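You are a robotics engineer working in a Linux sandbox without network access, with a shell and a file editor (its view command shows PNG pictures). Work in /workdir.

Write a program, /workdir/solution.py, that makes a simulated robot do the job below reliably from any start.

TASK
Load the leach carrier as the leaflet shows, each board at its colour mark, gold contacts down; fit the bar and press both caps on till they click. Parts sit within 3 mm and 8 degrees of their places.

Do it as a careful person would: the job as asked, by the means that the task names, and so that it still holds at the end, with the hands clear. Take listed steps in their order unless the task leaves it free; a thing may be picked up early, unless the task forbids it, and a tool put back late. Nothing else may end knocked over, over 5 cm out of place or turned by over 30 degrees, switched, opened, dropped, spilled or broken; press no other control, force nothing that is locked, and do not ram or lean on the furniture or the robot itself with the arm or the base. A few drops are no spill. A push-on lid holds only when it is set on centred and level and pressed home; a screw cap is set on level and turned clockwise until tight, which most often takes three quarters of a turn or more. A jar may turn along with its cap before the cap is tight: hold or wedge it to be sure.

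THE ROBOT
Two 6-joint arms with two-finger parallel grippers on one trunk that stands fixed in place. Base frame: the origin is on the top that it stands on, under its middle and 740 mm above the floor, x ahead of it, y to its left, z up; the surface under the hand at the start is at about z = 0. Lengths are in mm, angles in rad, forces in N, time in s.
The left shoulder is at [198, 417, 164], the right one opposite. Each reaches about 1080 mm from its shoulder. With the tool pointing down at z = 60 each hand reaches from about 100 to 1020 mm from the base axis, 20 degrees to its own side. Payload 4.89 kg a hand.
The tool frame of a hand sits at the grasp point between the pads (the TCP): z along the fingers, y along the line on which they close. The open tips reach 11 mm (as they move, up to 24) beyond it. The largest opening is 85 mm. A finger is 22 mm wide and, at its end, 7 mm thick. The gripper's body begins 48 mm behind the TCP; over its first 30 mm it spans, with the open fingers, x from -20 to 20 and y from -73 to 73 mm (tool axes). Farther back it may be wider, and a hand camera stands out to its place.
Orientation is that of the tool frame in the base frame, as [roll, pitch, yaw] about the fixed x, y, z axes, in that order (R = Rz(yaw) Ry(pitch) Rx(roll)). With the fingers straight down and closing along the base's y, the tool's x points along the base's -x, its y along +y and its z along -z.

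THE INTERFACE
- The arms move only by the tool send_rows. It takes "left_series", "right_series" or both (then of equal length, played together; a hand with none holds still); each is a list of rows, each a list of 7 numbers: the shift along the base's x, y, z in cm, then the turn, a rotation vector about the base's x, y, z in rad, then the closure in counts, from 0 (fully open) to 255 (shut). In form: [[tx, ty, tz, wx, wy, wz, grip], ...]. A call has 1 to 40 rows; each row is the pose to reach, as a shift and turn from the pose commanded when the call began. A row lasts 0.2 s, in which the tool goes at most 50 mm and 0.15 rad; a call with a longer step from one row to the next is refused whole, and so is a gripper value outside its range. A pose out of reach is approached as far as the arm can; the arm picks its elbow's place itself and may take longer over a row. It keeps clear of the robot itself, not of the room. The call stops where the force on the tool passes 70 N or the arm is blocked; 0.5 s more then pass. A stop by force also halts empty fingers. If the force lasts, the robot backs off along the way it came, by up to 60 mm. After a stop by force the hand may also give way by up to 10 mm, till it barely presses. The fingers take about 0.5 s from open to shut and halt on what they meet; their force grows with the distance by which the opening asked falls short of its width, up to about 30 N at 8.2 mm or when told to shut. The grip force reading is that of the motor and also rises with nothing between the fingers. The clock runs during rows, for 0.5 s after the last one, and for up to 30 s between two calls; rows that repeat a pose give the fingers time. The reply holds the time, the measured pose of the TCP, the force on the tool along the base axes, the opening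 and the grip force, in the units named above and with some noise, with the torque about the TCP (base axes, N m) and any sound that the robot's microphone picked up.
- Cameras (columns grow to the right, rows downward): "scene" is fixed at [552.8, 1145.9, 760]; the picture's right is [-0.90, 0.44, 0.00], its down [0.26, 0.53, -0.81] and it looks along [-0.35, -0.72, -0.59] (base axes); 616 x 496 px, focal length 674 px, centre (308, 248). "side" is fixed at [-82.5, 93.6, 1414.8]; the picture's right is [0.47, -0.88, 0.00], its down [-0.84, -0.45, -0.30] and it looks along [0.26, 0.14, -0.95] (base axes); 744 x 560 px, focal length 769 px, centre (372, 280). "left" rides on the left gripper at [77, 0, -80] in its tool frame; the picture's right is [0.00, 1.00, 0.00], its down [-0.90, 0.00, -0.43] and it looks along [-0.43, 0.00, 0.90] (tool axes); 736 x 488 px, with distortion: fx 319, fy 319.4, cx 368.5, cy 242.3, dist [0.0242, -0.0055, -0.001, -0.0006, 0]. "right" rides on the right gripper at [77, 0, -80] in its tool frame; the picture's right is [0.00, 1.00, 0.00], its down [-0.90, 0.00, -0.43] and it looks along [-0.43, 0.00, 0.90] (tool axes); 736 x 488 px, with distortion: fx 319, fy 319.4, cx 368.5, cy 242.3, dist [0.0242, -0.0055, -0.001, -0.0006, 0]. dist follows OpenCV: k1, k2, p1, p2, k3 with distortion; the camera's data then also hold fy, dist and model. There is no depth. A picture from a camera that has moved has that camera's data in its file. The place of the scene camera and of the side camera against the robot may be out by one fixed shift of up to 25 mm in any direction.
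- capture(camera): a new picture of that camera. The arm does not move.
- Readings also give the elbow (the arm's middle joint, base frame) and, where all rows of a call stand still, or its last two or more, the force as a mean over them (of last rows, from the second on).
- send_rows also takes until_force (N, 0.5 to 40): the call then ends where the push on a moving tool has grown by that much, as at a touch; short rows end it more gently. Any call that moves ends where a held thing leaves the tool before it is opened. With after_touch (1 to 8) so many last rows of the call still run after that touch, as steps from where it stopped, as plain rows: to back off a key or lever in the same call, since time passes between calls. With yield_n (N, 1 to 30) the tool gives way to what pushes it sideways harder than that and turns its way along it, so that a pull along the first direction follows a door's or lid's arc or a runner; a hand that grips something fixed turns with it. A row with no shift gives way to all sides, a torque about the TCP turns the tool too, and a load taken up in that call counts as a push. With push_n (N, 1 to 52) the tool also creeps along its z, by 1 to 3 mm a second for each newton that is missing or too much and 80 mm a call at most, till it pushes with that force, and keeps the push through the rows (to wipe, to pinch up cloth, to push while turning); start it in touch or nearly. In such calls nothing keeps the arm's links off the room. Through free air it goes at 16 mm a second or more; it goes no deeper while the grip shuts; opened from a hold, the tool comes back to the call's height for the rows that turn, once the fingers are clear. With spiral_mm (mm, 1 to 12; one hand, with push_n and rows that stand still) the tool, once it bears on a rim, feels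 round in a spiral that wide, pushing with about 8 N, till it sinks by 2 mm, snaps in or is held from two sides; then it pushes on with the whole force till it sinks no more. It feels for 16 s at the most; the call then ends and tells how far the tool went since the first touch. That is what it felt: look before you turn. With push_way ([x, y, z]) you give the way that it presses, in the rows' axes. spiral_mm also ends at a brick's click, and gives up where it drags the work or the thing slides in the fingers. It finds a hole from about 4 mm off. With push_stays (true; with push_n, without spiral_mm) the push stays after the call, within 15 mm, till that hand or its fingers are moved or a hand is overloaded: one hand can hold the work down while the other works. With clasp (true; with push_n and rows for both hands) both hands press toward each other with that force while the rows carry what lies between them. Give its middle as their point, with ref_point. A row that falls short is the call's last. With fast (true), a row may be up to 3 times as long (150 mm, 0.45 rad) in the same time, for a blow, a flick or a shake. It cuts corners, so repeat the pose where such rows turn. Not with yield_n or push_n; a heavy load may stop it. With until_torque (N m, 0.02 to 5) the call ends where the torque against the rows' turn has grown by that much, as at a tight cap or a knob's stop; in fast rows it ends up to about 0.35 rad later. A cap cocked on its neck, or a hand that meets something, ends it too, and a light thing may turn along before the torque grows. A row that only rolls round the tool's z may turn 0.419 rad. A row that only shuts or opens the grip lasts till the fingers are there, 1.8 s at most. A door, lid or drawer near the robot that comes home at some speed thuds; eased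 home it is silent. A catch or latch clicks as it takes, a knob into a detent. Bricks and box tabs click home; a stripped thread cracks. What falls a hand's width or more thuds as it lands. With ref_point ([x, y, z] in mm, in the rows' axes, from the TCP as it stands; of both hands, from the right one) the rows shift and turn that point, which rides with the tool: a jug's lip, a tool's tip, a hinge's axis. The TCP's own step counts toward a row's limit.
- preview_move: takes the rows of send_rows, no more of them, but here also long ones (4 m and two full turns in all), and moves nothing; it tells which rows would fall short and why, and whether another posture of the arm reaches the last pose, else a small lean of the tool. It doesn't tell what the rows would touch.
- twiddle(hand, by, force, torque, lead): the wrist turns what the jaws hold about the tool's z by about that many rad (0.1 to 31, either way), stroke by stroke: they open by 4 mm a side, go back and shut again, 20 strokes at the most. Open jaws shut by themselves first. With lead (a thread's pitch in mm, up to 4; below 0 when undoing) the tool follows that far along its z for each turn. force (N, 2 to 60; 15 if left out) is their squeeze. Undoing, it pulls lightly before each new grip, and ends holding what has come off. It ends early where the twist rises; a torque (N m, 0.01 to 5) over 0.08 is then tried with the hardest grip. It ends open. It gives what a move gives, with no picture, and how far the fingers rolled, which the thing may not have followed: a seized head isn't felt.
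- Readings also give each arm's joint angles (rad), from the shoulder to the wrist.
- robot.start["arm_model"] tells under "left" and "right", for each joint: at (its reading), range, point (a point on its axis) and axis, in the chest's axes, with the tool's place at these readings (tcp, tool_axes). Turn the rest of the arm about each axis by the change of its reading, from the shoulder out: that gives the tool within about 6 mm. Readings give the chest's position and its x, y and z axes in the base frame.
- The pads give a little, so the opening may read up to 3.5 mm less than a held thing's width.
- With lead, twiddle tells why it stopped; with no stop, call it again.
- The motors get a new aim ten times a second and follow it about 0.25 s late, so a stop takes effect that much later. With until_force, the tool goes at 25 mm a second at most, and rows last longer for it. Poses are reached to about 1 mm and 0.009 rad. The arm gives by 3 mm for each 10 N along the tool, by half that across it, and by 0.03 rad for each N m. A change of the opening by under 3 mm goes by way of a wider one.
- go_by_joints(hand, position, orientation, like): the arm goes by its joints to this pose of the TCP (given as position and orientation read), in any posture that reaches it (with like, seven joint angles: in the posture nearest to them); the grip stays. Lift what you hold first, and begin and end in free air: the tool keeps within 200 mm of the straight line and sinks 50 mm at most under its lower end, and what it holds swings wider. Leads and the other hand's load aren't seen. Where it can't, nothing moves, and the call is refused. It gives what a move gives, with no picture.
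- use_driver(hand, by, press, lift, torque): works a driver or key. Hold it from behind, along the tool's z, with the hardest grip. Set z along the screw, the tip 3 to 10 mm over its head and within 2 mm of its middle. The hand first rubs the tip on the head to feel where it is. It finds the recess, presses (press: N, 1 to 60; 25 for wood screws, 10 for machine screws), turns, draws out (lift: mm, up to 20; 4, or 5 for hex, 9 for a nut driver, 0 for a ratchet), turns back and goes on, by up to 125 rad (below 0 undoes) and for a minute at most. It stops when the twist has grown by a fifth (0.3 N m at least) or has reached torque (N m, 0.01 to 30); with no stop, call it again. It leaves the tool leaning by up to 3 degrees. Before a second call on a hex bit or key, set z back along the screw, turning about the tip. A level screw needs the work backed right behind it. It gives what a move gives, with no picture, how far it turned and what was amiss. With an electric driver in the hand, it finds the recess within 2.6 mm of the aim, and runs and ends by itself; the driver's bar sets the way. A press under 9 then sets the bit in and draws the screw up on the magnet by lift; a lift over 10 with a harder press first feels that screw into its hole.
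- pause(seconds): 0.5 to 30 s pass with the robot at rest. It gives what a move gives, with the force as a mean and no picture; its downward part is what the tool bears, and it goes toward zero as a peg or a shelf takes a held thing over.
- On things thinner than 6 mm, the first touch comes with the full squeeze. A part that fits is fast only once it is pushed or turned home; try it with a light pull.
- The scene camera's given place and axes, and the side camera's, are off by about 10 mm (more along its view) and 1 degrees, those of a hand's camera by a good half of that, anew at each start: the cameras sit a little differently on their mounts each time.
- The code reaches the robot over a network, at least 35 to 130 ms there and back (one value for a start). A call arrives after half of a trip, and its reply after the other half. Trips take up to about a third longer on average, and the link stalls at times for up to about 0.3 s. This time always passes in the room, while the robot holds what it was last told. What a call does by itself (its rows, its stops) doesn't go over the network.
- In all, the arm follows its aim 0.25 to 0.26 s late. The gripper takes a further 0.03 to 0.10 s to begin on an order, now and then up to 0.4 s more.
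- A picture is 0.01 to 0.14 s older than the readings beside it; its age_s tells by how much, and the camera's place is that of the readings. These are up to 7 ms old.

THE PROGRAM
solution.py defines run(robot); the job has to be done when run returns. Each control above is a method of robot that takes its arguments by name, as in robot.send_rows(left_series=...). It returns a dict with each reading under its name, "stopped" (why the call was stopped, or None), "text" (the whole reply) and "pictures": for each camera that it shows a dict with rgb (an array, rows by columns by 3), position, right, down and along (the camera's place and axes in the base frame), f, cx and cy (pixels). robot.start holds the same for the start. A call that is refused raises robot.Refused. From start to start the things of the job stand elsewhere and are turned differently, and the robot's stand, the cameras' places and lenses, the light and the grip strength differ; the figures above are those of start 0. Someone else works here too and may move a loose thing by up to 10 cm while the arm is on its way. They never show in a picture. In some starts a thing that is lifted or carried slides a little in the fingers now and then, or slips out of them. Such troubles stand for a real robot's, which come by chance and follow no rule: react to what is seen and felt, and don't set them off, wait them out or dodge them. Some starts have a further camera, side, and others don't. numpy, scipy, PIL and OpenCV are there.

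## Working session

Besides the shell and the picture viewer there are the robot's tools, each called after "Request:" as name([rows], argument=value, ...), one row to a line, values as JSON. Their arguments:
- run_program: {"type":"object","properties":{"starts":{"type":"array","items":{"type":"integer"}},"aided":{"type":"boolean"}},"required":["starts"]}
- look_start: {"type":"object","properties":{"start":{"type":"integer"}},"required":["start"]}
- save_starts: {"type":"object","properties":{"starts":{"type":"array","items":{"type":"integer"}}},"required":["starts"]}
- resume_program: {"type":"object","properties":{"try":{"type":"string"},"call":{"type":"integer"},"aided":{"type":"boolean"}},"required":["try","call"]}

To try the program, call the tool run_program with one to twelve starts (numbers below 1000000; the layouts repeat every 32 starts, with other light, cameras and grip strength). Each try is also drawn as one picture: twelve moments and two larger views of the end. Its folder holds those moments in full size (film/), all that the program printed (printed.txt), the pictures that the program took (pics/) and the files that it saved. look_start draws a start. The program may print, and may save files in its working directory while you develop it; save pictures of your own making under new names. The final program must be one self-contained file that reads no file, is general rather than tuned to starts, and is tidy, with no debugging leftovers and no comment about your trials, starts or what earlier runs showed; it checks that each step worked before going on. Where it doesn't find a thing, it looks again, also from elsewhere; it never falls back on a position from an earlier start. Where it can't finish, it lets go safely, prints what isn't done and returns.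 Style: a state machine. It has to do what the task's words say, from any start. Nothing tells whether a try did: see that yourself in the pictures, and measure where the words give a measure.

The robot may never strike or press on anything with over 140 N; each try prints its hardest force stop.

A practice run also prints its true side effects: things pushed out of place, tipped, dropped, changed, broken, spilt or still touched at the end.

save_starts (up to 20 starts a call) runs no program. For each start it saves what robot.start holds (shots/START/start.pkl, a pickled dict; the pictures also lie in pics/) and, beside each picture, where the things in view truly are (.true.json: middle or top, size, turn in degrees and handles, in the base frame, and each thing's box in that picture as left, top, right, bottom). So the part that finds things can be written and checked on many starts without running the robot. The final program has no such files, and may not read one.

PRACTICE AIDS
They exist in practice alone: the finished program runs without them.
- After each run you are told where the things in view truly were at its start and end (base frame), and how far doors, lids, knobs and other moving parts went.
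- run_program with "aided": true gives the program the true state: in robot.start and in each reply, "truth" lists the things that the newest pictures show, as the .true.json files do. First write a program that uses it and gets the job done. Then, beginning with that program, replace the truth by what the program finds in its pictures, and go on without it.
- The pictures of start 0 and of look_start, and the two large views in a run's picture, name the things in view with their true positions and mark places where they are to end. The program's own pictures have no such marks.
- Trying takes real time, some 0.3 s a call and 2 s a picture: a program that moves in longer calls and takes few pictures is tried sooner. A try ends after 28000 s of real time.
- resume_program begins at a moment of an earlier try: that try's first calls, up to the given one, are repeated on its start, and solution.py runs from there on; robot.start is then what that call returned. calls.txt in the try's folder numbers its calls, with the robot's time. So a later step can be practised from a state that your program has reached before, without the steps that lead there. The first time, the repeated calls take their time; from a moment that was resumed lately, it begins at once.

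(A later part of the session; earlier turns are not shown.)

```bash
cd /workdir; sed -n 310,385p src/p6_job.py; cat src/p5_grasps.py
```

```text
        elif hand.tool[2, 3] > seat[2, 3] + 18.0:
            raise Trouble("something is in the way of a board")
        if not carrier_in_place(hand.look(), self.carrier) and self.visits[State.INSERT_BOARD] < 4:
            raise Trouble("the carrier has moved")
        hand.set_gap(RELEASE_GAP)
        self.stray.frame = target.frame
        return State.CHECK_BOARD

    def board_height(self, along):
        """How far the board's top edge stands above its seat, felt that far along from the grasp."""
        target = self.transfer.target
        inward = -np.sign(target.x or 1.0) * self.carrier.frame[:3, 0]
        height = self.hand.touch(shifted(target.frame @ pose(along) @ self.transfer.grasp, 3.0 * inward), BOARD_TOP)
        if height is None or not -2.5 < height < 8.5:
            raise Trouble("a board is not in its slot")
        return height

    def check_board(self):
        self.height = self.board_height(0.0)
        if self.height > 0.9:
            return State.RESEAT_BOARD if self.visits[State.RESEAT_BOARD] < 3 else State.FIND_STRAY
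        self.fill(self.transfer.target, self.stray)
        self.note_progress()
        self.hand.rise()
        return State.CHOOSE_BOARD

    def reseat_board(self):
        """Draws a board that rests on a stop toward its lower end."""
        hand, target, grasp = self.hand, self.transfer.target, self.transfer.grasp
        along = -np.sign(grasp[0, 3] or 1.0) * min(30.0, 0.3 * target.length)
        slope = (self.board_height(along) - self.height) / along
        hand.move(raised(hand.tool, 10.0))
        tool = target.frame @ grasp
        tool = raised(tool, BOARD_TOP + self.height - 10.0 - apply(tool, FINGERTIPS)[2])
        hand.pinch(tool, PICK_GAP, (0.0, 0.0, -20.0), FACE_PINCH)
        hand.feel(-np.sign(slope) * 8.0 * target.frame[:3, 0] + (0, 0, 0.5), 2.5, 1.0)
        hand.set_gap(RELEASE_GAP)
        return State.CHECK_BOARD

    # States: a board that has fallen

    def find_stray(self):
        stray = self.stray
        yaw = np.arctan2(stray.frame[1, 0], stray.frame[0, 0])
        places = [stray.centre, self.transfer.source.frame[:3, 3], self.transfer.target.frame[:3, 3],
                  *stray.centre + 130.0 * circle(5)]
        searched = []
        for place in (np.array([x, y, TRAY_TOP]) for x, y, _ in places):
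            if all(distance(place, other) > 60 for other in searched):
                searched.append(place)
                views = self.views_around(place, yaw)
                frame = find_stray(views, stray.colour, self.trays, place, 110.0)
                if frame is not None:
                    break
        else:
            self.relocate(self.carrier)
            raise Trouble(f"a {stray.colour} board is nowhere to be seen")
        stray.frame = turned_like(frame, stray.frame)
        if distance(stray.centre, place) > 60:
            return State.FIND_STRAY
        self.ground = TopView(views[0], 0.0, around(place, 220), 3.0)
        return self.next_for_stray()

    def next_for_stray(self):
        """The state that suits the way in which the stray board stands or lies."""
        stray, trays = self.stray, self.trays
        berth = berth_under(stray, trays)
        if berth and not berth.tray.is_carrier:
            self.fill(berth, stray)
            return State.CHOOSE_BOARD
        if berth and self.visits[State.RESEAT_BOARD] < 3 and self.visits[State.CHECK_BOARD] < 5:
            self.transfer = self.plan(berth, [berth], board_grasps(berth.length))
            self.hand.travel(raised(berth.frame @ self.transfer.grasp, HOVER), 0.0)
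            return State.CHECK_BOARD
        if prop_of(stray, trays):
            return State.RIGHT_STRAY


# ---------------------------------------------------------------------------------------------
# Choosing grasps

GRIP_DEPTH = 16.0
PICK_GAP = 6.5
RELEASE_GAP = 5.7
LOOKING_GAP = 30.0
EDGE_GAP = 40.0
EDGE_LEAN = 0.5
BAR_GAP = 28.0
CAP_GAP = 34.0
PROP_DEPTH = 3.5
HOVER = 60.0
HANDS_APART = 36.0
FACE_PINCH = (0.8, 4.5)
HANDOVER_SPOTS = ((330.0, 20.0, 135.0), (290.0, 120.0, 135.0), (370.0, -60.0, 135.0))
BAR_GRASP = tool_pose(0.0, 0.0, HANDLE_TOP - 18.0 + tip_reach(HANDLE_WIDTH))
FINGER_PRINTS = lattice([-11, 0, 11], [-36, -25, 25, 36], [20])
GRIPPER_OUTLINE = np.r_[lattice([-12, 0, 12], [-45, -35, -25, 25, 35, 45], [0]), lattice([60, 80, 100], [-25, 0, 25], [0])]


@dataclass
class Transfer:
    """One board's way to a berth. grasp is the tool's pose in the board's frame."""
    hand: Hand
    source: Berth | Stray
    target: Berth
    grasp: np.ndarray


def board_grasps(length, depth=GRIP_DEPTH):
    """Tool poses that pinch a board's faces from its top edge, in its frame, each with a cost."""
    offsets = (0.0, 20.0) if length < 100 else (0.0, 33.0, 48.0, -12.0)
    return [(abs(offset) / 50 + 6 * abs(tilt),
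             pose(yaw=yaw) @ tool_pose(-offset, 0.0, -depth, 0.0, tilt) @ pose(z=-tip_reach(0.0)))
            for yaw, offset, tilt in itertools.product((0.0, np.pi), offsets, (0.0, 0.2, -0.2, 0.35, -0.35))]


def stray_grasps(stray, trays):
    """An opening, and the grasps by the faces for which a stray board has room at that opening."""
    for depth, gap in ((GRIP_DEPTH, 14.0), (GRIP_DEPTH, PICK_GAP), (10.0, 14.0), (9.0, 8.0), (6.0, 8.0)):
        grasps = [(cost, grasp) for cost, grasp in board_grasps(stray.length, depth)
                  if stray.frame[2, 2] > 0.7 and fingers_fit(stray.frame @ grasp, gap, trays)]
        if grasps:
            break
    return gap, grasps


def clears_posts(tool, carrier):
    fingers = apply(inverse(carrier.frame) @ tool, [(0, 0, 10), (0, 0, -10)])
    return np.all((np.abs(fingers[:, 0]) < 90) | (np.abs(fingers[:, 1]) > 27))


def rank_transfers(hand, source, targets, grasps):
    """The hand's ways to bring this board to one of these berths, the easiest first, with their costs."""
    ranked = []
    for cost, grasp in grasps:
        effort = hand.effort(source.frame @ grasp)
        for target in targets:
            efforts = effort, hand.effort(target.frame @ grasp)
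            if max(efforts) < TOO_STRAINED and clears_posts(target.frame @ grasp, target.tray):
                ranked.append((cost + sum(efforts), Transfer(hand, source, target, grasp)))
    return sorted(ranked, key=lambda entry: entry[0])


def berth_under(stray, trays):
    """The free berth of its own colour in which a stray board stands, or None."""
    for berth in (b for tray in trays for b in tray.berths if not b.filled and b.colour == stray.colour):
        local = inverse(berth.frame) @ stray.frame
        if np.all(np.abs(local[:3, 3]) < (7.0, 4.2, 6.5)) and local[2, 2] > 0.96 and abs(local[1, 0]) < 0.06:
            return berth
    return None


def prop_of(stray, trays):
    """The berth of the board against whose face a stray board leans, or None."""
    props = []
    for berth in (b for tray in trays for b in tray.berths if b.filled):
        local = inverse(berth.frame) @ stray.frame
        along, across, height = np.abs(local[0, 3]), np.abs(local[1, 3]), local[2, 3]
        if along < 45 and across < 8 and -12.5 < height < 1 and local[2, 2] < 0.87 and abs(local[1, 0]) < 0.15:
            props.append((along, berth))
    return min(props, key=lambda entry: entry[0])[1] if props else None


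def lying_frame(stray, trays):
    """The level frame under the middle of a stray board that lies flat, x along the board; or None."""
    x, y, z = stray.centre
    level = BOARD_TOP if z > BOARD_TOP - 4 else float(ground_level(stray.centre, trays))
    if abs(stray.frame[2, 2]) > 0.33 or abs(stray.frame[2, 0]) > 0.1 or z > level + 7:
        return None
    return pose(x, y, level, np.arctan2(stray.frame[1, 0], stray.frame[0, 0]))


def edge_grasps(lying, length, trays):
    """Tool poses that have room to pinch a lying board's long edges, the camera over its longer part.
    The tool leans, as only the corners of the fingertips catch so thin an edge."""
    offsets = (length / 2 - 16,) if length < 100 else (10.0, 30.0, length / 2 - 16)
    tools = [lying @ pose(yaw=yaw) @ tool_pose(offset, 0.0, 11 * np.sin(EDGE_LEAN), 0.0, EDGE_LEAN) @ pose(z=-tip_reach(EDGE_GAP))
             for offset in offsets for yaw in (0.0, np.pi)]
    return [tool for tool in tools if fingers_fit(tool, EDGE_GAP, trays)]


def drags(lying, length, trays, clear):
    """Shifts that draw a lying board to where its edges can be pinched, the best first.
    clear tells which share of some points is known to be free of other things."""
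    outline = lattice(np.linspace(4 - length / 2, length / 2 - 4, 40), np.linspace(-9, 9, 7), [1.0])
    options = []
    for way, reach in itertools.product(circle(4), (15.0, 25.0, 35.0, 45.0, 60.0, 80.0, 100.0)):
        steps = [lying @ pose(*share * reach * way) for share in np.linspace(0.2, 1, 9)]
        supported = ground_level(apply(steps[-1], 4 * way), trays) == ground_level(lying[:3, 3], trays)
        if supported and not any(obstructed(apply(step, outline), trays) for step in steps):
            for tool in edge_grasps(steps[-1], length, trays):
                room = clear(np.r_[apply(steps[-1], outline[::7]), apply(tool, FINGER_PRINTS)])
                options.append((reach + 250 * (1 - room), steps[-1][:3, 3] - lying[:3, 3]))
    return [shift for _, shift in sorted(options, key=lambda entry: entry[0])]


def slides(stray):
    """Shifts that may bring a board that is propped up to lie flat: down its slope, or along its length."""
    along, normal = stray.frame[:3, 0] * (1, 1, 0), stray.frame[:3, 1] * np.sign(stray.frame[2, 1])
    return [25.0 * unit(normal * (1, 1, 0)), 40.0 * along, -40.0 * along]


def pressing_tools(stray, trays):
    """Tool poses with room to put the shut fingertips on a fallen board's upper face."""
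    yaw = np.arctan2(stray.frame[1, 0], stray.frame[0, 0])
    spots = apply(stray.frame, lattice(stray.length * np.array([0, 0.2, -0.2]), [0.0], [-15.0, -10.0, -20.0, -5.0, -25.0]))
    tools = [tool_pose(*spot + FINGERTIPS, yaw + turn) for spot in spots for turn in (0.0, np.pi)]
    return [tool for tool in tools if fingers_fit(raised(tool, 3.0), 0.0, trays)] or tools[:2]


def handover_frames(giver, held):
    """Frames for a board that is held by its edges, tipped so that its top edge faces the other hand."""
    for spot, yaw, turn, roll in itertools.product(HANDOVER_SPOTS, (0.0, np.pi), (0.0, 0.5, -0.5), (1, -1)):
        frame = pose(*spot, yaw + turn, roll=roll * np.pi / 4)
        pointing = (frame @ inverse(held))[:3, 2]
        if pointing[2] < 0 and pointing[1] * giver.handedness < 0:
            yield frame


def cap_grasps(foot, yaw=0.0):
    """Tool poses that hold an upright cap with its foot at this point."""
    return [tool_pose(*foot + (0, 0, 3.0 + tip_reach(2 * CAP_RADIUS)), yaw + k * np.pi / 6) for k in range(12)]
```

```bash
cd /workdir; cat src/p1_geometry.py src/p4_hand.py
```

```text
"""Loads the leach carrier: dividers, boards, clamp bar and caps, in the leaflet's order.

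Everything is found with the two hand cameras, which are first calibrated on the carrier.
Lengths are in mm and angles in rad; a pose is a 4 x 4 matrix in the base frame.
"""
import itertools
from collections import Counter
from dataclasses import dataclass, field
from enum import Enum, auto

import cv2
import numpy as np
from scipy.optimize import least_squares
from scipy.spatial.transform import Rotation

# The carrier and the racks are trays with like slots. A tray's x runs across its slots and its y
# along them; the carrier's x points to its red end.
TRAY_TOP = 17.0
TRAY_HALF_WIDTH = 74.9
SLOT_HALF_MOUTH = 3.35
STOP_TOP = 14.0
SLOT_FLOOR = 8.0
CARRIER_PITCH = 20.0
CARRIER_HALF_LENGTH = 141.0
RACK_PITCH = 22.0
POST_X = 128.0
POST_SHOULDER = 39.0
PIN_TOP = 58.0

# A board's frame lies in the middle of its top edge, with x along it and y toward its chips.
BOARD_HEIGHT = 30.0
CONTACTS_HEIGHT = 4.0
BOARD_TOP = SLOT_FLOOR + BOARD_HEIGHT
BOARD_LENGTH = {"yellow": 140.0, "green": 133.35, "blue": 67.6, "red": 133.35}
HALF_SLOT_Y = 35.9
LOADING_ORDER = ("yellow", "green", "blue", "red")
SLOT_COLOURS = 3 * ["green"] + ["yellow"] + 3 * ["blue"] + ["yellow"] + 3 * ["red"]

BAR_HALF_LENGTH = 142.5
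BAR_HALF_WIDTH = 15.0
BAR_THICKNESS = 8.0
BAR_HOLE_RADIUS = 4.8
HANDLE_TOP = 48.0
HANDLE_WIDTH = 14.0
CAP_RADIUS = 11.0
CAP_HEIGHT = 16.0

# The robot.
ARM_BASE = {"left": np.array([60.0, 420.0]), "right": np.array([60.0, -420.0])}
MAST = np.array([0.0, 0.0])
SHOULDER_HEIGHT = 164.0
WRIST_OFFSET = 127.0
WRIST_LENGTH = 242.0
CAMERA_LEAN = 0.445
FULL_GAP = 85.0
BENCH_GREY = np.array([108.0, 111.0, 115.0])
BENCH_MIDDLE = np.array([270.0, 130.0, 0.0])
WORK_AREA = ((20.0, 620.0), (-400.0, 660.0))
CAP_AREA = ((-20.0, 720.0), (-460.0, 720.0))


class Trouble(Exception):
    """A step did not work out."""


def pose(x=0.0, y=0.0, z=0.0, yaw=0.0, pitch=0.0, roll=0.0):
    result = np.eye(4)
    result[:3, :3] = Rotation.from_euler("xyz", [roll, pitch, yaw]).as_matrix()
    result[:3, 3] = x, y, z
    return result


def twist(vector):
    """The pose for a rotation vector followed by a shift."""
    result = np.eye(4)
    result[:3, :3] = Rotation.from_rotvec(vector[:3]).as_matrix()
    result[:3, 3] = vector[3:]
    return result


def shifted(frame, shift):
    result = frame.copy()
    result[:3, 3] += shift
    return result


def raised(frame, height):
    return shifted(frame, (0.0, 0.0, height))


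def inverse(frame):
    return np.linalg.inv(frame)


def apply(frame, points):
    return np.asarray(points, float) @ frame[:3, :3].T + frame[:3, 3]


def turn_between(start, end):
    return Rotation.from_matrix(end[:3, :3] @ start[:3, :3].T).as_rotvec()


def heading(frame):
    """The yaw of a frame, read from its y axis."""
    return np.arctan2(-frame[0, 1], frame[1, 1])


def wrap(angle):
    return (angle + np.pi) % (2 * np.pi) - np.pi


def distance(a, b):
    return float(np.linalg.norm(np.asarray(a)[:2] - np.asarray(b)[:2]))


def lattice(xs, ys, zs):
    """All points with these coordinates, as an n x 3 array."""
    return np.stack(np.meshgrid(xs, ys, zs, indexing="ij"), -1).reshape(-1, 3).astype(float)


def circle(count):
    angles = np.arange(count) * 2 * np.pi / count
    return np.stack([np.cos(angles), np.sin(angles), np.zeros(count)], 1)


FINGERS_DOWN = pose(yaw=np.pi, roll=np.pi)
HALF_TURN = pose(yaw=np.pi)
CAMERA_ON_TOOL = pose(77.0, 0.0, -80.0, pitch=-CAMERA_LEAN) @ pose(yaw=np.pi / 2)


def tool_pose(x, y, z, yaw=0.0, pitch=0.0):
    """A tool pointing down, its camera behind it as seen along yaw."""
    return pose(x, y, z, yaw, pitch) @ FINGERS_DOWN


def tip_reach(gap):
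    """How far the fingertips stand beyond the TCP at this opening."""
    return 24.0 - 13.0 * (max(gap, 0.0) / FULL_GAP) ** 2.5


FINGERTIPS = (0.0, 0.0, tip_reach(0.0))


def lowest_tip(tool):
    """The level of the lowest corner of the shut fingertips."""
    return apply(tool, np.add(FINGERTIPS, [(-11, 0, 0), (11, 0, 0)]))[:, 2].min()


@dataclass(eq=False)
class Berth:
    """The room for one board in a tray."""
    tray: "Tray"
    x: float
    y: float
    colour: str
    chips: int = 1
    filled: bool = False

    @property
    def length(self):
        return BOARD_LENGTH[self.colour]

    @property
    def frame(self):
        return self.tray.frame @ pose(self.x, self.y, BOARD_TOP, -self.chips * np.pi / 2)


@dataclass(eq=False)
class Stray:
    """A board that is in no berth, at the frame where it was last known to be."""
    colour: str
    frame: np.ndarray

    @property
    def length(self):
        return BOARD_LENGTH[self.colour]

    @property
    def centre(self):
        return apply(self.frame, (0.0, 0.0, -BOARD_HEIGHT / 2))


@dataclass(eq=False)
class Tray:
    frame: np.ndarray
    slots: int
    is_carrier: bool = False
    berths: list = field(default_factory=list)
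    bar_fitted: bool = False

    @property
    def pitch(self):
        return CARRIER_PITCH if self.is_carrier else RACK_PITCH

    @property
    def slot_xs(self):
        return (np.arange(self.slots) - (self.slots - 1) / 2) * self.pitch

    @property
    def half_length(self):
        return CARRIER_HALF_LENGTH if self.is_carrier else self.slots * RACK_PITCH / 2

    @property
    def centre(self):
        return self.frame[:3, 3]

    def covers(self, points, margin=0.0):
        local = np.abs(apply(inverse(self.frame), points))
        return (local[..., 0] < self.half_length + margin) & (local[..., 1] < TRAY_HALF_WIDTH + margin)

    def blocks(self, lean=0.0):
        """What stands on the tray, as boxes (lowest corner, highest corner) in its frame."""
        boxes = [((b.x - 2 - lean, b.y - b.length / 2 - 1, TRAY_TOP), (b.x + 2 + lean, b.y + b.length / 2 + 1, BOARD_TOP))
                 for b in self.berths if b.filled]
        if self.is_carrier:
            boxes += [((x - 12, -12, TRAY_TOP), (x + 12, 12, PIN_TOP + 6)) for x in (-POST_X, POST_X)]
        if self.bar_fitted:
            boxes += [((-145, -17, POST_SHOULDER), (145, 17, POST_SHOULDER + BAR_THICKNESS)),
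                      ((-57, -8, POST_SHOULDER), (57, 8, POST_SHOULDER + HANDLE_TOP))]
        return boxes

    def in_sight(self, eye, points):
        """Which points nothing on the tray hides from the eye, all in the tray's frame."""
        clear = np.ones(len(points), bool)
        rays = eye - points
        rays[np.abs(rays) < 1e-6] = 1e-6
        for low, high in self.blocks(lean=2.0):
            a, b = (np.array(low) - points) / rays, (np.array(high) - points) / rays
            enter, leave = np.minimum(a, b).max(1), np.maximum(a, b).min(1)
            clear &= (enter > leave) | (leave <= 0)
        return clear

    def hides(self, eye, point):
        return not self.in_sight(apply(inverse(self.frame), eye), apply(inverse(self.frame), [point]))[0]


def ground_level(points, trays):
    return TRAY_TOP * np.any([tray.covers(points) for tray in trays], 0)


def obstructed(points, trays):
    """Whether any of these points lies in the bench, in a tray or in what stands on one."""
    for tray in trays:
        local = apply(inverse(tray.frame), points)
        if any(np.all((local > low) & (local < high), 1).any() for low, high in tray.blocks()):
            return True
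    return bool(np.any(points[:, 2] < ground_level(points, trays)))


def fingers_fit(tool, gap, trays):
    """Whether there is room for both fingers at this opening."""
    points = [lattice(np.linspace(-11, 11, 8), side * (gap / 2 + np.linspace(0, min(7 + 1.2 * up, 10 + 0.45 * up), 9)),
                      [tip_reach(gap) - up]) for side in (-1, 1) for up in (1, 4, 8, 14, 20, 30, 42)]
    return not obstructed(apply(tool, np.concatenate(points)), trays)


def berths_of(tray, x, colour):
    ys = (-HALF_SLOT_Y, HALF_SLOT_Y) if colour == "blue" else (0.0,)
    return [Berth(tray, x, y, colour) for y in ys]


def new_carrier(frame):
    carrier = Tray(frame, len(SLOT_COLOURS), is_carrier=True)
    for x, colour in zip(carrier.slot_xs, SLOT_COLOURS):
        carrier.berths += berths_of(carrier, x, colour)
    return carrier


# ---------------------------------------------------------------------------------------------
# The hands

SAFE_HEIGHT = 115.0
PARK = {"left": tool_pose(150, 180, 640, -0.8), "right": tool_pose(350, -470, 380, 0.0)}
OPEN_GROUND = {"left": (410.0, 340.0), "right": (370.0, -60.0)}
TOO_STRAINED = 12.0
ROWS_PER_CALL = 22


class Dropped(Trouble):
    """A held thing left the fingers, the tool being at this pose."""

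    def __init__(self, tool):
        super().__init__("a part slipped out of the fingers")
        self.tool = tool


def viewpoint(target, yaw, height, lean):
    """The tool pose whose camera, facing along yaw, looks at the target from this height."""
    tool = tool_pose(0, 0, 0, yaw, CAMERA_LEAN - lean)
    back = height * np.tan(lean)
    eye = np.asarray(target, float) + (-back * np.cos(yaw), -back * np.sin(yaw), height)
    return shifted(tool, eye - (tool @ CAMERA_ON_TOOL)[:3, 3])


def leaflet_overlap(tool):
    """How far the gripper or its camera reaches into the room where the leaflet leans."""
    hull = apply(tool, [(x, y, z) for x, ys, z in ((-20, 75, -48), (20, 75, -48), (100, 25, -65)) for y in (-ys, ys)])
    return max(0.0, np.max(hull[:, 0] - 0.5 * hull[:, 2]) - 480.0)


class Hand:
    """One arm. Every move is reckoned from the measured pose, so that servo errors don't add up."""

    def __init__(self, robot, name):
        self.robot, self.name = robot, name
        self.handedness = 1 if name == "left" else -1
        self.lens = robot.start["pictures"][name]
        self.mount, self.gains = None, 1.0
        self.grip = 0
        self.holding = self.heard_snap = False
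        self.picked_at = self.least_gap = None
        self._note(robot.start)

    def _note(self, reply):
        roll, pitch, yaw = reply[self.name + "_orientation"]
        self.tool = pose(*reply[self.name + "_position"], yaw, pitch, roll)
        self.gap = reply[self.name + "_finger_gap"]
        self.joints = reply[self.name + "_joint angles"]

    @property
    def parked(self):
        return np.linalg.norm(self.tool[:3, 3] - PARK[self.name][:3, 3]) < 15

    def camera_at(self, tool, gap=None):
        return Camera(self.lens, tool, self.gap if gap is None else gap, self.mount)

    def look(self):
        return View(self.robot.capture(camera=self.name)["pictures"][self.name], self.gap, self.mount, self.gains)

    # Judging poses

    def _wrist(self, tool):
        """The wrist's distance from the arm's axis, its height, and the yaw that leaves it unwound."""
        wrist = apply(tool, (0, 0, -WRIST_LENGTH))
        dx, dy = wrist[:2] - ARM_BASE[self.name]
        radius = max(np.hypot(dx, dy), WRIST_OFFSET + 1)
        return radius, wrist[2], np.arctan2(dy, dx) + self.handedness * np.arcsin(WRIST_OFFSET / radius)

    def strain(self, tool):
        """Zero for an easy pose, more as it nears the limits of the arm or the robot's own body."""
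        radius, height, neutral = self._wrist(tool)
        stretch = np.hypot(np.sqrt(radius ** 2 - WRIST_OFFSET ** 2) - 100, height - SHOULDER_HEIGHT)
        winding = abs(wrap(heading(tool) - neutral))
        strain = max(0, 250 - radius) / 6 + max(0, stretch - 780) / 5 + max(0, winding - 2.7) * 40 + 0.1 * winding
        for point in apply(tool, [(0, 0, 0), (90, 0, -80)]):
            for spot, room in ((ARM_BASE["left"], 170), (ARM_BASE["right"], 170), (MAST, 130)):
                strain += max(0, room - distance(point, spot)) / 15
        return strain

    def effort(self, tool):
        return self.strain(tool) + leaflet_overlap(tool) / 3

    def _rows(self, poses):
        rows, last = [], np.zeros(3)
        for target in poses:
            turn = turn_between(self.tool, target)
            other_way = turn - 2 * np.pi * unit(turn)
            last = other_way if np.linalg.norm(other_way - last) < np.linalg.norm(turn - last) else turn
            rows.append([*map(float, (target[:3, 3] - self.tool[:3, 3]) / 10), *map(float, last), self.grip])
        return {self.name + "_series": rows}

    def _path(self, stops, step, turn_step, unwind):
        """Poses along straight lines through the stops. With unwind, turns respect the wrist's range."""
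        path, start = [], self.tool
        by_joints = self.handedness * (self.joints[6] - self.joints[0])
        start_yaw = by_joints + wrap(heading(start) - by_joints)
        for end in stops:
            anchor = self._wrist(end)[2] if unwind else start_yaw
            end_yaw = anchor + wrap(heading(end) - anchor)
            upright = pose(yaw=-start_yaw) @ start
            lean = turn_between(upright, pose(yaw=-end_yaw) @ end)
            shift = end[:3, 3] - start[:3, 3]
            count = int(max(np.linalg.norm(shift) / step,
                            (abs(end_yaw - start_yaw) + np.linalg.norm(lean)) / turn_step)) + 1
            for share in np.arange(1, count + 1) / count:
                between = pose(yaw=start_yaw + share * (end_yaw - start_yaw)) @ twist([*share * lean, 0, 0, 0]) @ upright
                between[:3, 3] = start[:3, 3] + share * shift
                path.append(between)
            start, start_yaw = end, end_yaw
        return path

    def can_pass(self, stops, unwind=False):
        try:
            reply = self.robot.preview_move(**self._rows(self._path(stops, 150.0, 0.7, unwind)))
        except self.robot.Refused:
            return False
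        return "fall short" not in reply["text"]

    def route(self, target):
        """Stops that lead to the target above everything on the bench, or None."""
        rise, fall = ([raised(p, SAFE_HEIGHT - p[2, 3])] if p[2, 3] < SAFE_HEIGHT - 25 else [] for p in (self.tool, target))
        height = max(self.tool[2, 3], target[2, 3], 200.0)
        for detour in ([], [tool_pose(*OPEN_GROUND[self.name], height, -0.4 * self.handedness)]):
            if self.can_pass([*rise, *detour, *fall, target], unwind=True):
                return [*rise, *detour, *fall, target]
        return None

    # Moving

    def _send(self, poses, **options):
        reply = self.robot.send_rows(**self._rows(poses), **options)
        self._note(reply)
        self.heard_snap |= any(line.startswith("heard") and ("snap" in line or "click" in line)
                               for line in reply["text"].splitlines())
        lost = "left the" in (reply["stopped"] or "")
        if self.holding and (lost or self.gap < self.least_gap):
            self.holding = False
            raise Dropped(self.tool)
        if lost:
            return self._send(poses, **options)
        if reply["stopped"] and not options:
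            raise Trouble(f"the {self.name} arm was stopped: {reply['stopped']}")
        return reply

    def move(self, *stops, unwind=False, slack=10.0):
        path = self._path(stops, 42.0, 0.13, unwind) + 3 * [stops[-1]]
        while path:
            count = len(path) if len(path) <= ROWS_PER_CALL + 3 else ROWS_PER_CALL
            self._send(path[:count])
            path = path[count:]
        if np.linalg.norm(self.tool[:3, 3] - stops[-1][:3, 3]) > slack:
            raise Trouble(f"the {self.name} arm fell short")

    def rise(self, height=SAFE_HEIGHT):
        if self.tool[2, 3] < height - 12:
            self.move(raised(self.tool, height - self.tool[2, 3]), slack=25.0)

    def try_travel(self, target, gap=None):
        """Goes to the target if there is a way, an empty hand taking this opening as it goes."""
        self.rise()
        stops = self.route(target)
        if stops:
            if gap is not None and not self.holding:
                self.aim_gap(gap)
            self.move(*stops, unwind=True)
        return bool(stops)

    def park(self):
        """Goes out of the other arm's way, by its joints if no straight way is left."""
        park = PARK[self.name]
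        if not self.parked and not self.try_travel(park):
            self.rise(SAFE_HEIGHT + 80)
            self._note(self.robot.go_by_joints(hand=self.name, position=park[:3, 3].tolist(),
                                               orientation=Rotation.from_matrix(park[:3, :3]).as_euler("xyz").tolist()))

    def travel(self, target, gap=None):
        if not self.try_travel(target, gap):
            raise Trouble(f"the {self.name} arm finds no way")

    def settle(self, target, point, room):
        """Brings a point that rides with the tool to where the target pose has it, to within room
        along the fingers' width, across them and in height."""
        level = pose(yaw=heading(target))[:3, :3]
        for attempt in range(10):
            miss = apply(target, point) - apply(self.tool, point)
            turn = np.linalg.norm(turn_between(self.tool, target))
            if np.all(np.abs(miss @ level) < np.multiply(room, 1 + 0.1 * attempt)) and turn < 0.009:
                break
            self.move(target if turn > 0.006 else shifted(self.tool, miss))
        trace_log("settled", attempt, np.round((apply(self.tool, point) - apply(target, point)) @ level, 2), np.round(turn_between(self.tool, target) @ level * 1000, 1))  #DBG

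    def feel(self, shift, force, step=2.0):
        """Shifts the tool until the force has grown by that much, and tells whether it has."""
        path = self._path([shifted(self.tool, shift)], max(step, np.linalg.norm(shift) / 35), 1.0, False)
        return bool(self._send(path, until_force=force)["stopped"])

    def feel_down(self, z, force, step=2.0):
        """Lowers the TCP to this level or to a touch, and tells whether it touched."""
        return self.feel((0.0, 0.0, z - self.tool[2, 3]), force, step)

    def wipe(self, shift, force):
        """Shifts the tool while it keeps pressing on what it touches."""
        self._send([self.tool] * 3 + self._path([shifted(self.tool, shift)], 3.0, 1.0, False), push_n=force)

    def feel_around(self, radius, force):
        """Feels round for a hole that the held thing should sink into."""
        self._send([self.tool] * 3, push_n=force, spiral_mm=radius)

    def aim_gap(self, gap):
        """Sets the opening that the fingers take during the next move."""
        self.grip = int(round(255 * (1 - gap / FULL_GAP)))
        self.holding = False

    def set_gap(self, gap):
        self.aim_gap(gap)
        self._send([self.tool] * 3)

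    def grasp(self, least, most, aim=0.0):
        """Shuts the fingers, and opens them again unless what they hold is of the expected thickness."""
        gap = self.gap
        self.set_gap(aim)
        if not least < self.gap < most:
            self.set_gap(gap)
            raise Trouble("the fingers missed a part")
        self.holding, self.picked_at, self.least_gap = True, self.tool, least - 0.1

    def pinch(self, target, gap, approach, thickness, room=(1.0, 0.7, 2.0)):
        """Comes to the target over the last stretch given by approach, feeling its way, and grasps there."""
        self.aim_gap(gap)
        self.settle(shifted(target, -np.asarray(approach)), FINGERTIPS, room)
        way = unit(np.asarray(approach))
        if self.feel(way * (way @ (target[:3, 3] - self.tool[:3, 3])), 6.0):
            raise Trouble("the fingers met something on their way to a part")
        self.grasp(*thickness)

    def touch(self, tool, level, force=3.0):
        """Shuts the fingers above this pose and lowers them onto what should lie at this level.
        Gives how much higher it was met, or None if nothing was."""
        touching = raised(tool, level - lowest_tip(tool))
        above = raised(touching, 13.0)
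        self.move(raised(self.tool, max(0.0, level + 13.0 - lowest_tip(self.tool))), above)
        if self.grip < 255:
            self.set_gap(0.0)
        met = self.feel_down(touching[2, 3] - 4.0, force, 1.5)
        trace_log("HEIGHT", met, round(lowest_tip(self.tool) - level, 2))  #DBG
        return lowest_tip(self.tool) - level if met else None
```

```bash
cd /workdir; cat src/p2_vision.py
```

```text
# ---------------------------------------------------------------------------------------------
# Cameras and edge fitting

class Camera:
    """A hand camera at one place. mount is its measured error against the nominal mounting."""

    def __init__(self, lens, tool, gap, mount=None):
        self.lens, self.tool, self.gap = lens, tool, gap
        self.margin = 10.0 if mount is None else 3.0
        self.remount(np.zeros(6) if mount is None else mount)

    def remount(self, mount):
        self.frame = self.tool @ CAMERA_ON_TOOL @ twist(mount)
        self.eye = self.frame[:3, 3]

    def project(self, points):
        local = (np.asarray(points, float) - self.eye) @ self.frame[:3, :3]
        depth = np.maximum(local[..., 2], 1e-3)
        x, y = np.clip(local[..., 0] / depth, -2, 2), np.clip(local[..., 1] / depth, -2, 2)
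        k1, k2, p1, p2, k3 = self.lens.get("dist", np.zeros(5))
        r2 = x * x + y * y
        gain = 1 + r2 * (k1 + r2 * (k2 + r2 * k3))
        x, y = x * gain + 2 * p1 * x * y + p2 * (r2 + 2 * x * x), y * gain + p1 * (r2 + 2 * y * y) + 2 * p2 * x * y
        return np.stack([self.lens["cx"] + self.lens["f"] * x,
                         self.lens["cy"] + self.lens.get("fy", self.lens["f"]) * y], -1)

    def frames(self, points, border=6.0):
        """Which points fall within the picture."""
        pixels = self.project(points)
        size = np.array(self.lens["rgb"].shape[1::-1])
        return np.all((pixels > border) & (pixels < size - 1 - border), -1)

    def shows(self, points, border=6.0):
        """Which points fall within the picture and are not behind the gripper."""
        to_tool = inverse(self.tool)
        eye, local = apply(to_tool, self.eye), apply(to_tool, points)
        tip, half, m = tip_reach(self.gap), self.gap / 2, self.margin
        seen = self.frames(points, border)
        for x in (13.0, 0.0, -13.0):
            share = (eye[0] - x) / np.maximum(eye[0] - local[..., 0], 1e-3)
            y = np.abs(eye[1] + share * (local[..., 1] - eye[1]))
            z = eye[2] + share * (local[..., 2] - eye[2])
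            finger = (z < tip + m) & (y > half - m) & (y < half + 14 + m)
            linkage = (z < tip - 34 + m) & (y < half + 55 + m) & (y > half - 25 - m)
            seen &= (share > 1) | ~(finger | linkage | (z < -44 + m))
        return seen


class View(Camera):
    """A picture from a hand camera."""

    def __init__(self, picture, gap, mount=None, gains=1.0):
        nominal = np.eye(4)
        nominal[:3, :3] = Rotation.from_matrix(np.stack([picture[k] for k in ("right", "down", "along")], 1)).as_matrix()
        nominal[:3, 3] = picture["position"]
        super().__init__(picture, nominal @ inverse(CAMERA_ON_TOOL), gap, mount)
        self.rgb = np.asarray(picture["rgb"], np.float32) * gains
        self.grey = self.rgb[..., :2].mean(2)

    def sample(self, points, image=None):
        return read_pixels(self.rgb if image is None else image, self.project(points))


def read_pixels(image, pixels):
    """The image's values at an array of pixel places (n x 2 or n x m x 2)."""
    grid = pixels.astype(np.float32).reshape(pixels.shape[0], -1, 2)
    values = cv2.remap(image, grid, None, cv2.INTER_CUBIC, borderMode=cv2.BORDER_REPLICATE)
    return values.reshape(pixels.shape[:-1] + image.shape[2:])


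def unit(vectors):
    return vectors / np.maximum(np.linalg.norm(vectors, axis=-1, keepdims=True), 1e-9)


def colour_masks(rgb, least_saturation=0.42):
    """For each colour of the job, which of these values have it."""
    hsv = cv2.cvtColor(np.clip(rgb, 0, 255).astype(np.float32).reshape(-1, 1, 3), cv2.COLOR_RGB2HSV)
    hue, saturation, value = (hsv[..., k].reshape(rgb.shape[:-1]) for k in range(3))
    vivid = (saturation > least_saturation) & (saturation * value > 14)
    return {"yellow": vivid & (hue > 34) & (hue < 62) & (saturation > 0.55),
            "green": vivid & (hue > 95) & (hue < 175),
            "blue": vivid & (hue > 205) & (hue < 260),
            "red": vivid & ((hue > 340) | (hue < 22)),
            "orange": vivid & (hue > 6) & (hue < 32) & (saturation > 0.55)}


@dataclass
class Edges:
    """Points on a thing's level edges, with normals toward the brighter side and a kind each."""
    points: np.ndarray
    normals: np.ndarray
    kinds: np.ndarray

    @staticmethod
    def join(parts):
        """parts holds (points, normal or normals, kind)."""
        return Edges(np.concatenate([p for p, _, _ in parts]),
                     np.concatenate([np.broadcast_to(np.asarray(n, float), p.shape) for p, n, _ in parts]),
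                     np.concatenate([np.full(len(p), kind) for p, _, kind in parts]))

    def __getitem__(self, chosen):
        return Edges(self.points[chosen], self.normals[chosen], self.kinds[chosen])


class Trace:
    """Where a view shows the edges that lie within reach (mm) of their expected places."""

    def __init__(self, view, frame, edges, reach):
        self.view = view
        edges = edges[view.shows(apply(frame, edges.points))]
        self.expected = edges.kinds
        self.edges, self.pixels, self.across, self.scale = edges, np.zeros((0, 2)), np.zeros((0, 2)), np.zeros(0)
        if len(edges.kinds):
            self._search(frame, reach)

    def _search(self, frame, reach):
        view, edges = self.view, self.edges
        pixels = view.project(apply(frame, edges.points))
        along = unit(view.project(apply(frame, edges.points + np.cross(edges.normals, (0, 0, 1.0)))) - pixels)
        across = along[:, ::-1] * (-1, 1)
        scale = np.sum(across * (view.project(apply(frame, edges.points + edges.normals)) - pixels), 1)
        across, scale = across * np.sign(scale)[:, None], np.abs(scale)
        limit = np.clip(reach * scale, 2.0, 45.0)
        offsets = np.arange(-limit.max() - 1, limit.max() + 1.01, 0.25)
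        lines = pixels[:, None] + offsets[None, :, None] * across[:, None]
        profile = np.mean([read_pixels(view.grey, lines + k * along[:, None]) for k in (-1.2, 0, 1.2)], 0)
        slope, offsets = profile[:, 6:] - profile[:, :-6], offsets[3:-3]
        inner = np.where(np.abs(offsets[1:-1]) <= limit[:, None], slope[:, 1:-1], 0)
        peaks = (inner >= slope[:, :-2]) & (inner > slope[:, 2:]) & (inner > 0.3 * inner.max(1, keepdims=True))
        # A slot's mouth is the outermost of the steps that lead down into the slot.
        outermost = peaks.shape[1] - np.argmax(peaks[:, ::-1], 1)
        best = np.where(edges.kinds == "slot", outermost, np.argmax(inner * peaks, 1) + 1)
        rows = np.arange(len(best))
        a, b, c = slope[rows, best - 1], slope[rows, best], slope[rows, best + 1]
        offset = offsets[best] + 0.25 * np.clip((a - c) / np.minimum(2 * (a - 2 * b + c), -1e-6), -1, 1)
        found = peaks.any(1) & (b > 2.0 + 0.035 * np.abs(profile).max(1))
        self.edges, self.across, self.scale = edges[found], across[found], scale[found]
        self.pixels = (pixels + offset[:, None] * across)[found]

    def errors(self, frame):
        """How far (mm) each found edge lies from where this frame puts it."""
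        return np.sum((self.view.project(apply(frame, self.edges.points)) - self.pixels) * self.across, 1) / self.scale

    def support(self, frame, kind, tolerance=0.8):
        """The number of points of this kind that agree with the frame, and their share."""
        agree = np.abs(self.errors(frame)) < np.maximum(tolerance, 0.8 / self.scale)
        count = int(np.sum(agree & (self.edges.kinds == kind)))
        return count, count / max(np.sum(self.expected == kind), 1)


def slid(frame, step):
    """The frame moved within its own xy plane; the turn is given as mm at 100 mm."""
    return frame @ pose(step[0], step[1], 0.0, step[2] / 100)


def fit_flat(trace, frame, softness):
    """The frame, slid and turned to match the trace best."""
    def errors(step):
        return np.r_[trace.errors(slid(frame, step)), 0.02 * step]
    return slid(frame, least_squares(errors, np.zeros(3), loss="cauchy", f_scale=softness).x)


def fit_mount(traces, frame, mount, softness):
    """The flat frame and the camera's mounting error that match the traces best."""
    def errors(x):
        for trace in traces:
            trace.view.remount(x[3:] * scales)
        return np.concatenate([t.errors(slid(frame, x[:3])) for t in traces] + [0.02 * x[3:]])
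    scales = np.array([0.002, 0.002, 0.002, 1.0, 1.0, 1.0])
    best = least_squares(errors, np.r_[np.zeros(3), mount / scales], loss="cauchy", f_scale=softness).x
    errors(best)
    return slid(frame, best[:3]), best[3:] * scales


class TopView:
    """A view redrawn as seen from above on the level z: rows run along x and columns along y."""

    def __init__(self, view, z, area=WORK_AREA, step=2.0):
        xs, ys = np.arange(*area[0], step), np.arange(*area[1], step)
        self.step = step
        self.points = lattice(xs, ys, [z]).reshape(len(xs), len(ys), 3)
        self.valid = view.shows(self.points, 2.0)
        for spot, radius in ((ARM_BASE["left"], 85), (ARM_BASE["right"], 85), (MAST, 55)):
            self.valid &= ~self.near(spot, radius)
        pixels_per_step = step * view.lens["f"] / (view.eye[2] - z)
        smooth = cv2.GaussianBlur(view.rgb, (0, 0), max(0.4 * pixels_per_step, 0.3))
        self.rgb = np.clip(view.sample(self.points, smooth), 0, 255)

    def near(self, point, radius):
        return np.linalg.norm(self.points[..., :2] - point[:2], axis=-1) < radius

    def against_bench(self, level):
        """The logarithm of a level against that of the bench, which fills much of any view."""
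        level = np.log(level + 10)
        return level - (np.median(level[self.valid]) if self.valid.any() else 0.0)

    def paleness(self):
        return np.clip(self.against_bench(self.rgb[..., :2].mean(2)) / 0.3, 0, 1)

    def darkness(self):
        return np.clip(-self.against_bench(self.rgb.min(2)) / 0.9, 0, 1)

    def bareness(self):
        """Where the view shows nothing but the grey bench."""
        level = self.rgb.max(2)
        return self.valid & (np.abs(self.against_bench(level) + 0.1) < 0.45) & (np.ptp(self.rgb, axis=2) < 4 + 0.2 * level)

    def pick(self, layer, points):
        """The layer's values at these points, zero outside the view."""
        cells = (np.asarray(points)[:, 1::-1] - self.points[0, 0, 1::-1]) / self.step
        return cv2.remap(layer.astype(np.float32), cells[None].astype(np.float32), None, cv2.INTER_NEAREST)[0]

    def best_box(self, contrast, half_size, allowed):
        """The box around an allowed middle in which contrast stands out most on all sides: (score, frame)."""
        side = int(np.hypot(*self.valid.shape))
        length, width = (int(round(2 * h / self.step)) for h in half_size)
        rim = int(round(12 / self.step))
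        layers = np.dstack([self.valid, contrast * self.valid, allowed]).astype(np.float32)

        def attempt(angle):
            warp = cv2.getRotationMatrix2D((self.valid.shape[1] / 2, self.valid.shape[0] / 2), np.degrees(angle), 1)
            warp[:, 2] += (side - np.array(self.valid.shape[::-1])) / 2
            turned = cv2.warpAffine(layers, warp, (side, side))
            body = cv2.blur(turned[..., :2], (width, length))
            inside = body[..., 1] / np.maximum(body[..., 0], 1e-3)
            flanks = []
            for axis, size, span in ((0, (width, rim), length), (1, (rim, length), width)):
                strip = cv2.blur(turned[..., :2], size)
                level = np.where(strip[..., 0] > 0.15, strip[..., 1] / np.maximum(strip[..., 0], 1e-3), np.nan)
                for sign in (-1, 1):
                    flanks.append(np.nan_to_num(inside - np.roll(level, sign * (span + rim + 2) // 2, axis), nan=0.2))
            score = np.min(flanks, 0) + np.mean(flanks, 0)
            score[(body[..., 0] < 0.6) | (turned[..., 2] < 0.5)] = -9
            _, value, _, spot = cv2.minMaxLoc(score)
            column, row = cv2.invertAffineTransform(warp) @ (spot[0] - 0.5 * (1 - width % 2),
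                                                             spot[1] - 0.5 * (1 - length % 2), 1)
            x, y = self.points[0, 0, :2] + self.step * np.array([row, column])
            return value, angle, pose(x, y, 0.0, -angle)

        rough = max((attempt(a) for a in np.radians(np.arange(0, 180, 6))), key=lambda r: r[0])
        score, _, frame = max((attempt(rough[1] + a) for a in np.radians([-3, -1.5, 0, 1.5, 3])), key=lambda r: r[0])
        return score, frame


def around(point, radius):
    return (point[0] - radius, point[0] + radius), (point[1] - radius, point[1] + radius)


# ---------------------------------------------------------------------------------------------
# The carrier

def carrier_edges(carrier, frame, view, with_slots):
    """The edges of the carrier that the view can show if the carrier lies at this frame."""
    xs, ys = np.arange(-136.0, 137.0, 4.0), np.arange(-68.0, 69.0, 4.0)
    eye, parts = apply(inverse(frame), view.eye), []
    for s in (-1, 1):
        # The ends are bevelled: a steep view shows the bevel's foot, a flat one its top.
        steep = CARRIER_HALF_LENGTH - s * eye[0] < 0.6 * (eye[2] - TRAY_TOP)
        x, z = (CARRIER_HALF_LENGTH + 1.5, TRAY_TOP - 2.5) if steep else (CARRIER_HALF_LENGTH, TRAY_TOP)
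        parts.append((lattice([s * x], ys, [z]), (-s, 0, 0), "end"))
        parts.append((lattice(xs, [s * TRAY_HALF_WIDTH], [TRAY_TOP]), (0, -s, 0), "rail"))
        if with_slots:
            mouths = lattice(carrier.slot_xs + s * SLOT_HALF_MOUTH, np.linspace(-62, 62, 16), [TRAY_TOP])
            parts.append((mouths, (s, 0, 0), "slot"))
    edges = Edges.join(parts)
    return edges[carrier.in_sight(eye, edges.points)]


def carrier_is_confirmed(trace, frame):
    """Whether enough edges are in view and all kinds agree with the frame, which a shift by a slot would not."""
    counts = {}
    for kind, least in (("rail", 0.7), ("end", 0.45), ("slot", 0.55)):
        counts[kind], share = trace.support(frame, kind, 1.2 if kind == "end" else 0.8)
        if share < least and np.sum(trace.expected == kind) >= 10:
            return False
    return counts["rail"] >= 8 and (counts["slot"] >= 30 or counts["end"] >= 12)


def fit_carrier(view, carrier, guess, reach=6.0):
    """The carrier's exact frame near the guess, or None if the view doesn't show it there."""
    frame = guess
    for span, with_slots, softness in ((reach, False, 1.5), (reach / 2, False, 0.7), (2.5, True, 0.5), (1.5, True, 0.25)):
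        trace = Trace(view, frame, carrier_edges(carrier, frame, view, with_slots), span)
        frame = fit_flat(trace, frame, softness)
    trace_log("fit", np.round(frame[:2, 3], 2), round(np.degrees(heading(frame)), 2), [(k, n, round(s, 2)) for k in ("rail", "end", "slot") for n, s in [trace.support(frame, k)]])  #DBG
    near = distance(frame[:3, 3], guess[:3, 3]) < reach + 4
    return frame if near and carrier_is_confirmed(trace, frame) else None


def carrier_in_place(view, carrier):
    """Whether the carrier's long sides are still where they were, as far as the view can tell."""
    trace = Trace(view, carrier.frame, carrier_edges(carrier, carrier.frame, view, False), 3.0)
    trace_log("in place", trace.support(carrier.frame, "rail", 1.5), np.sum(trace.expected == "rail"))  #DBG
    return np.sum(trace.expected == "rail") < 8 or trace.support(carrier.frame, "rail", 1.5)[1] > 0.5


def turned_like(frame, other):
    """The frame, turned by half a turn if that brings it nearer to the other."""
    return frame if frame[:3, 0] @ other[:3, 0] >= 0 else frame @ HALF_TURN


def spot_carrier(view, carrier, point, radius):
    """A rough frame for the carrier, its middle within radius of the point; or None."""
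    top = TopView(view, TRAY_TOP, around(point, radius + 180), 3.0)
    score, frame = top.best_box(top.paleness(), (CARRIER_HALF_LENGTH, TRAY_HALF_WIDTH), top.near(point, radius))
    trace_log("spot", round(score, 2), np.round(frame[:2, 3], 1), round(np.degrees(heading(frame)), 1))  #DBG
    return turned_like(frame, carrier.frame) if score > 0.4 else None


def mark_evidence(view, carrier):
    """Above zero if the marks on a side face show red toward the carrier's x, below zero if green."""
    eye = apply(inverse(carrier.frame), view.eye)
    if abs(eye[1]) < TRAY_HALF_WIDTH + 0.1 * eye[2]:
        return 0.0
    evidence = 0.0
    for x, colour in zip(carrier.slot_xs, SLOT_COLOURS):
        points = apply(carrier.frame, lattice(x + np.arange(-5.0, 6.0), [np.sign(eye[1]) * TRAY_HALF_WIDTH],
                                              np.arange(4.0, 14.0)))
        if colour in ("red", "green") and view.shows(points).all():
            masks = colour_masks(view.sample(points))
            evidence += np.sign(x) * (masks["red"].mean() - masks["green"].mean())
    return evidence


def calibrate(views, carrier):
    """The camera's mounting error and the carrier's frame from several views of it, or None."""
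    def refine(group, frame, mount, stages):
        for span, with_slots, softness in stages:
            traces = [Trace(view, frame, carrier_edges(carrier, frame, view, with_slots), span) for view in group]
            frame, mount = fit_mount(traces, frame, mount, softness)
        return [trace for trace in traces if carrier_is_confirmed(trace, frame)], frame, mount

    close = [(5, False, 1.0), (2.5, True, 0.5), (1.5, True, 0.3)]
    found = []
    for view in views:
        rough = spot_carrier(view, carrier, carrier.centre, 45)
        if rough is not None:
            found += refine([view], rough, np.zeros(6), [(15, False, 2.5)] + close)[0]
    if not found:
        return None
    frame, mount = carrier.frame, np.zeros(6)
    for softness in (20.0, 3.0, 0.5):
        frame, mount = fit_mount(found, frame, mount, softness)
    for view in views:
        view.remount(mount)
    confirmed, frame, mount = refine(views, frame, mount, [(8, False, 1.0)] + close)
    trace_log("calibrated", len(found), len(confirmed), np.round(mount, 4).tolist(), np.round(frame[:2, 3], 2), round(np.degrees(heading(frame)), 2), [round(np.median(np.abs(t.errors(frame))), 2) for t in confirmed])  #DBG
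    return (mount, frame) if len(confirmed) >= 3 else None


def white_balance(views, carrier):
    """Gains for the three channels that give the bench round the carrier its usual grey."""
    ring = apply(carrier.frame, lattice(np.arange(-200.0, 201, 8), np.arange(-140.0, 141, 8), [0.0]))
    ring = ring[~carrier.covers(ring, 15.0)]
    values = np.concatenate([view.sample(ring[view.shows(ring)]) for view in views])
    return (BENCH_GREY / np.median(values, 0)).astype(np.float32)
```

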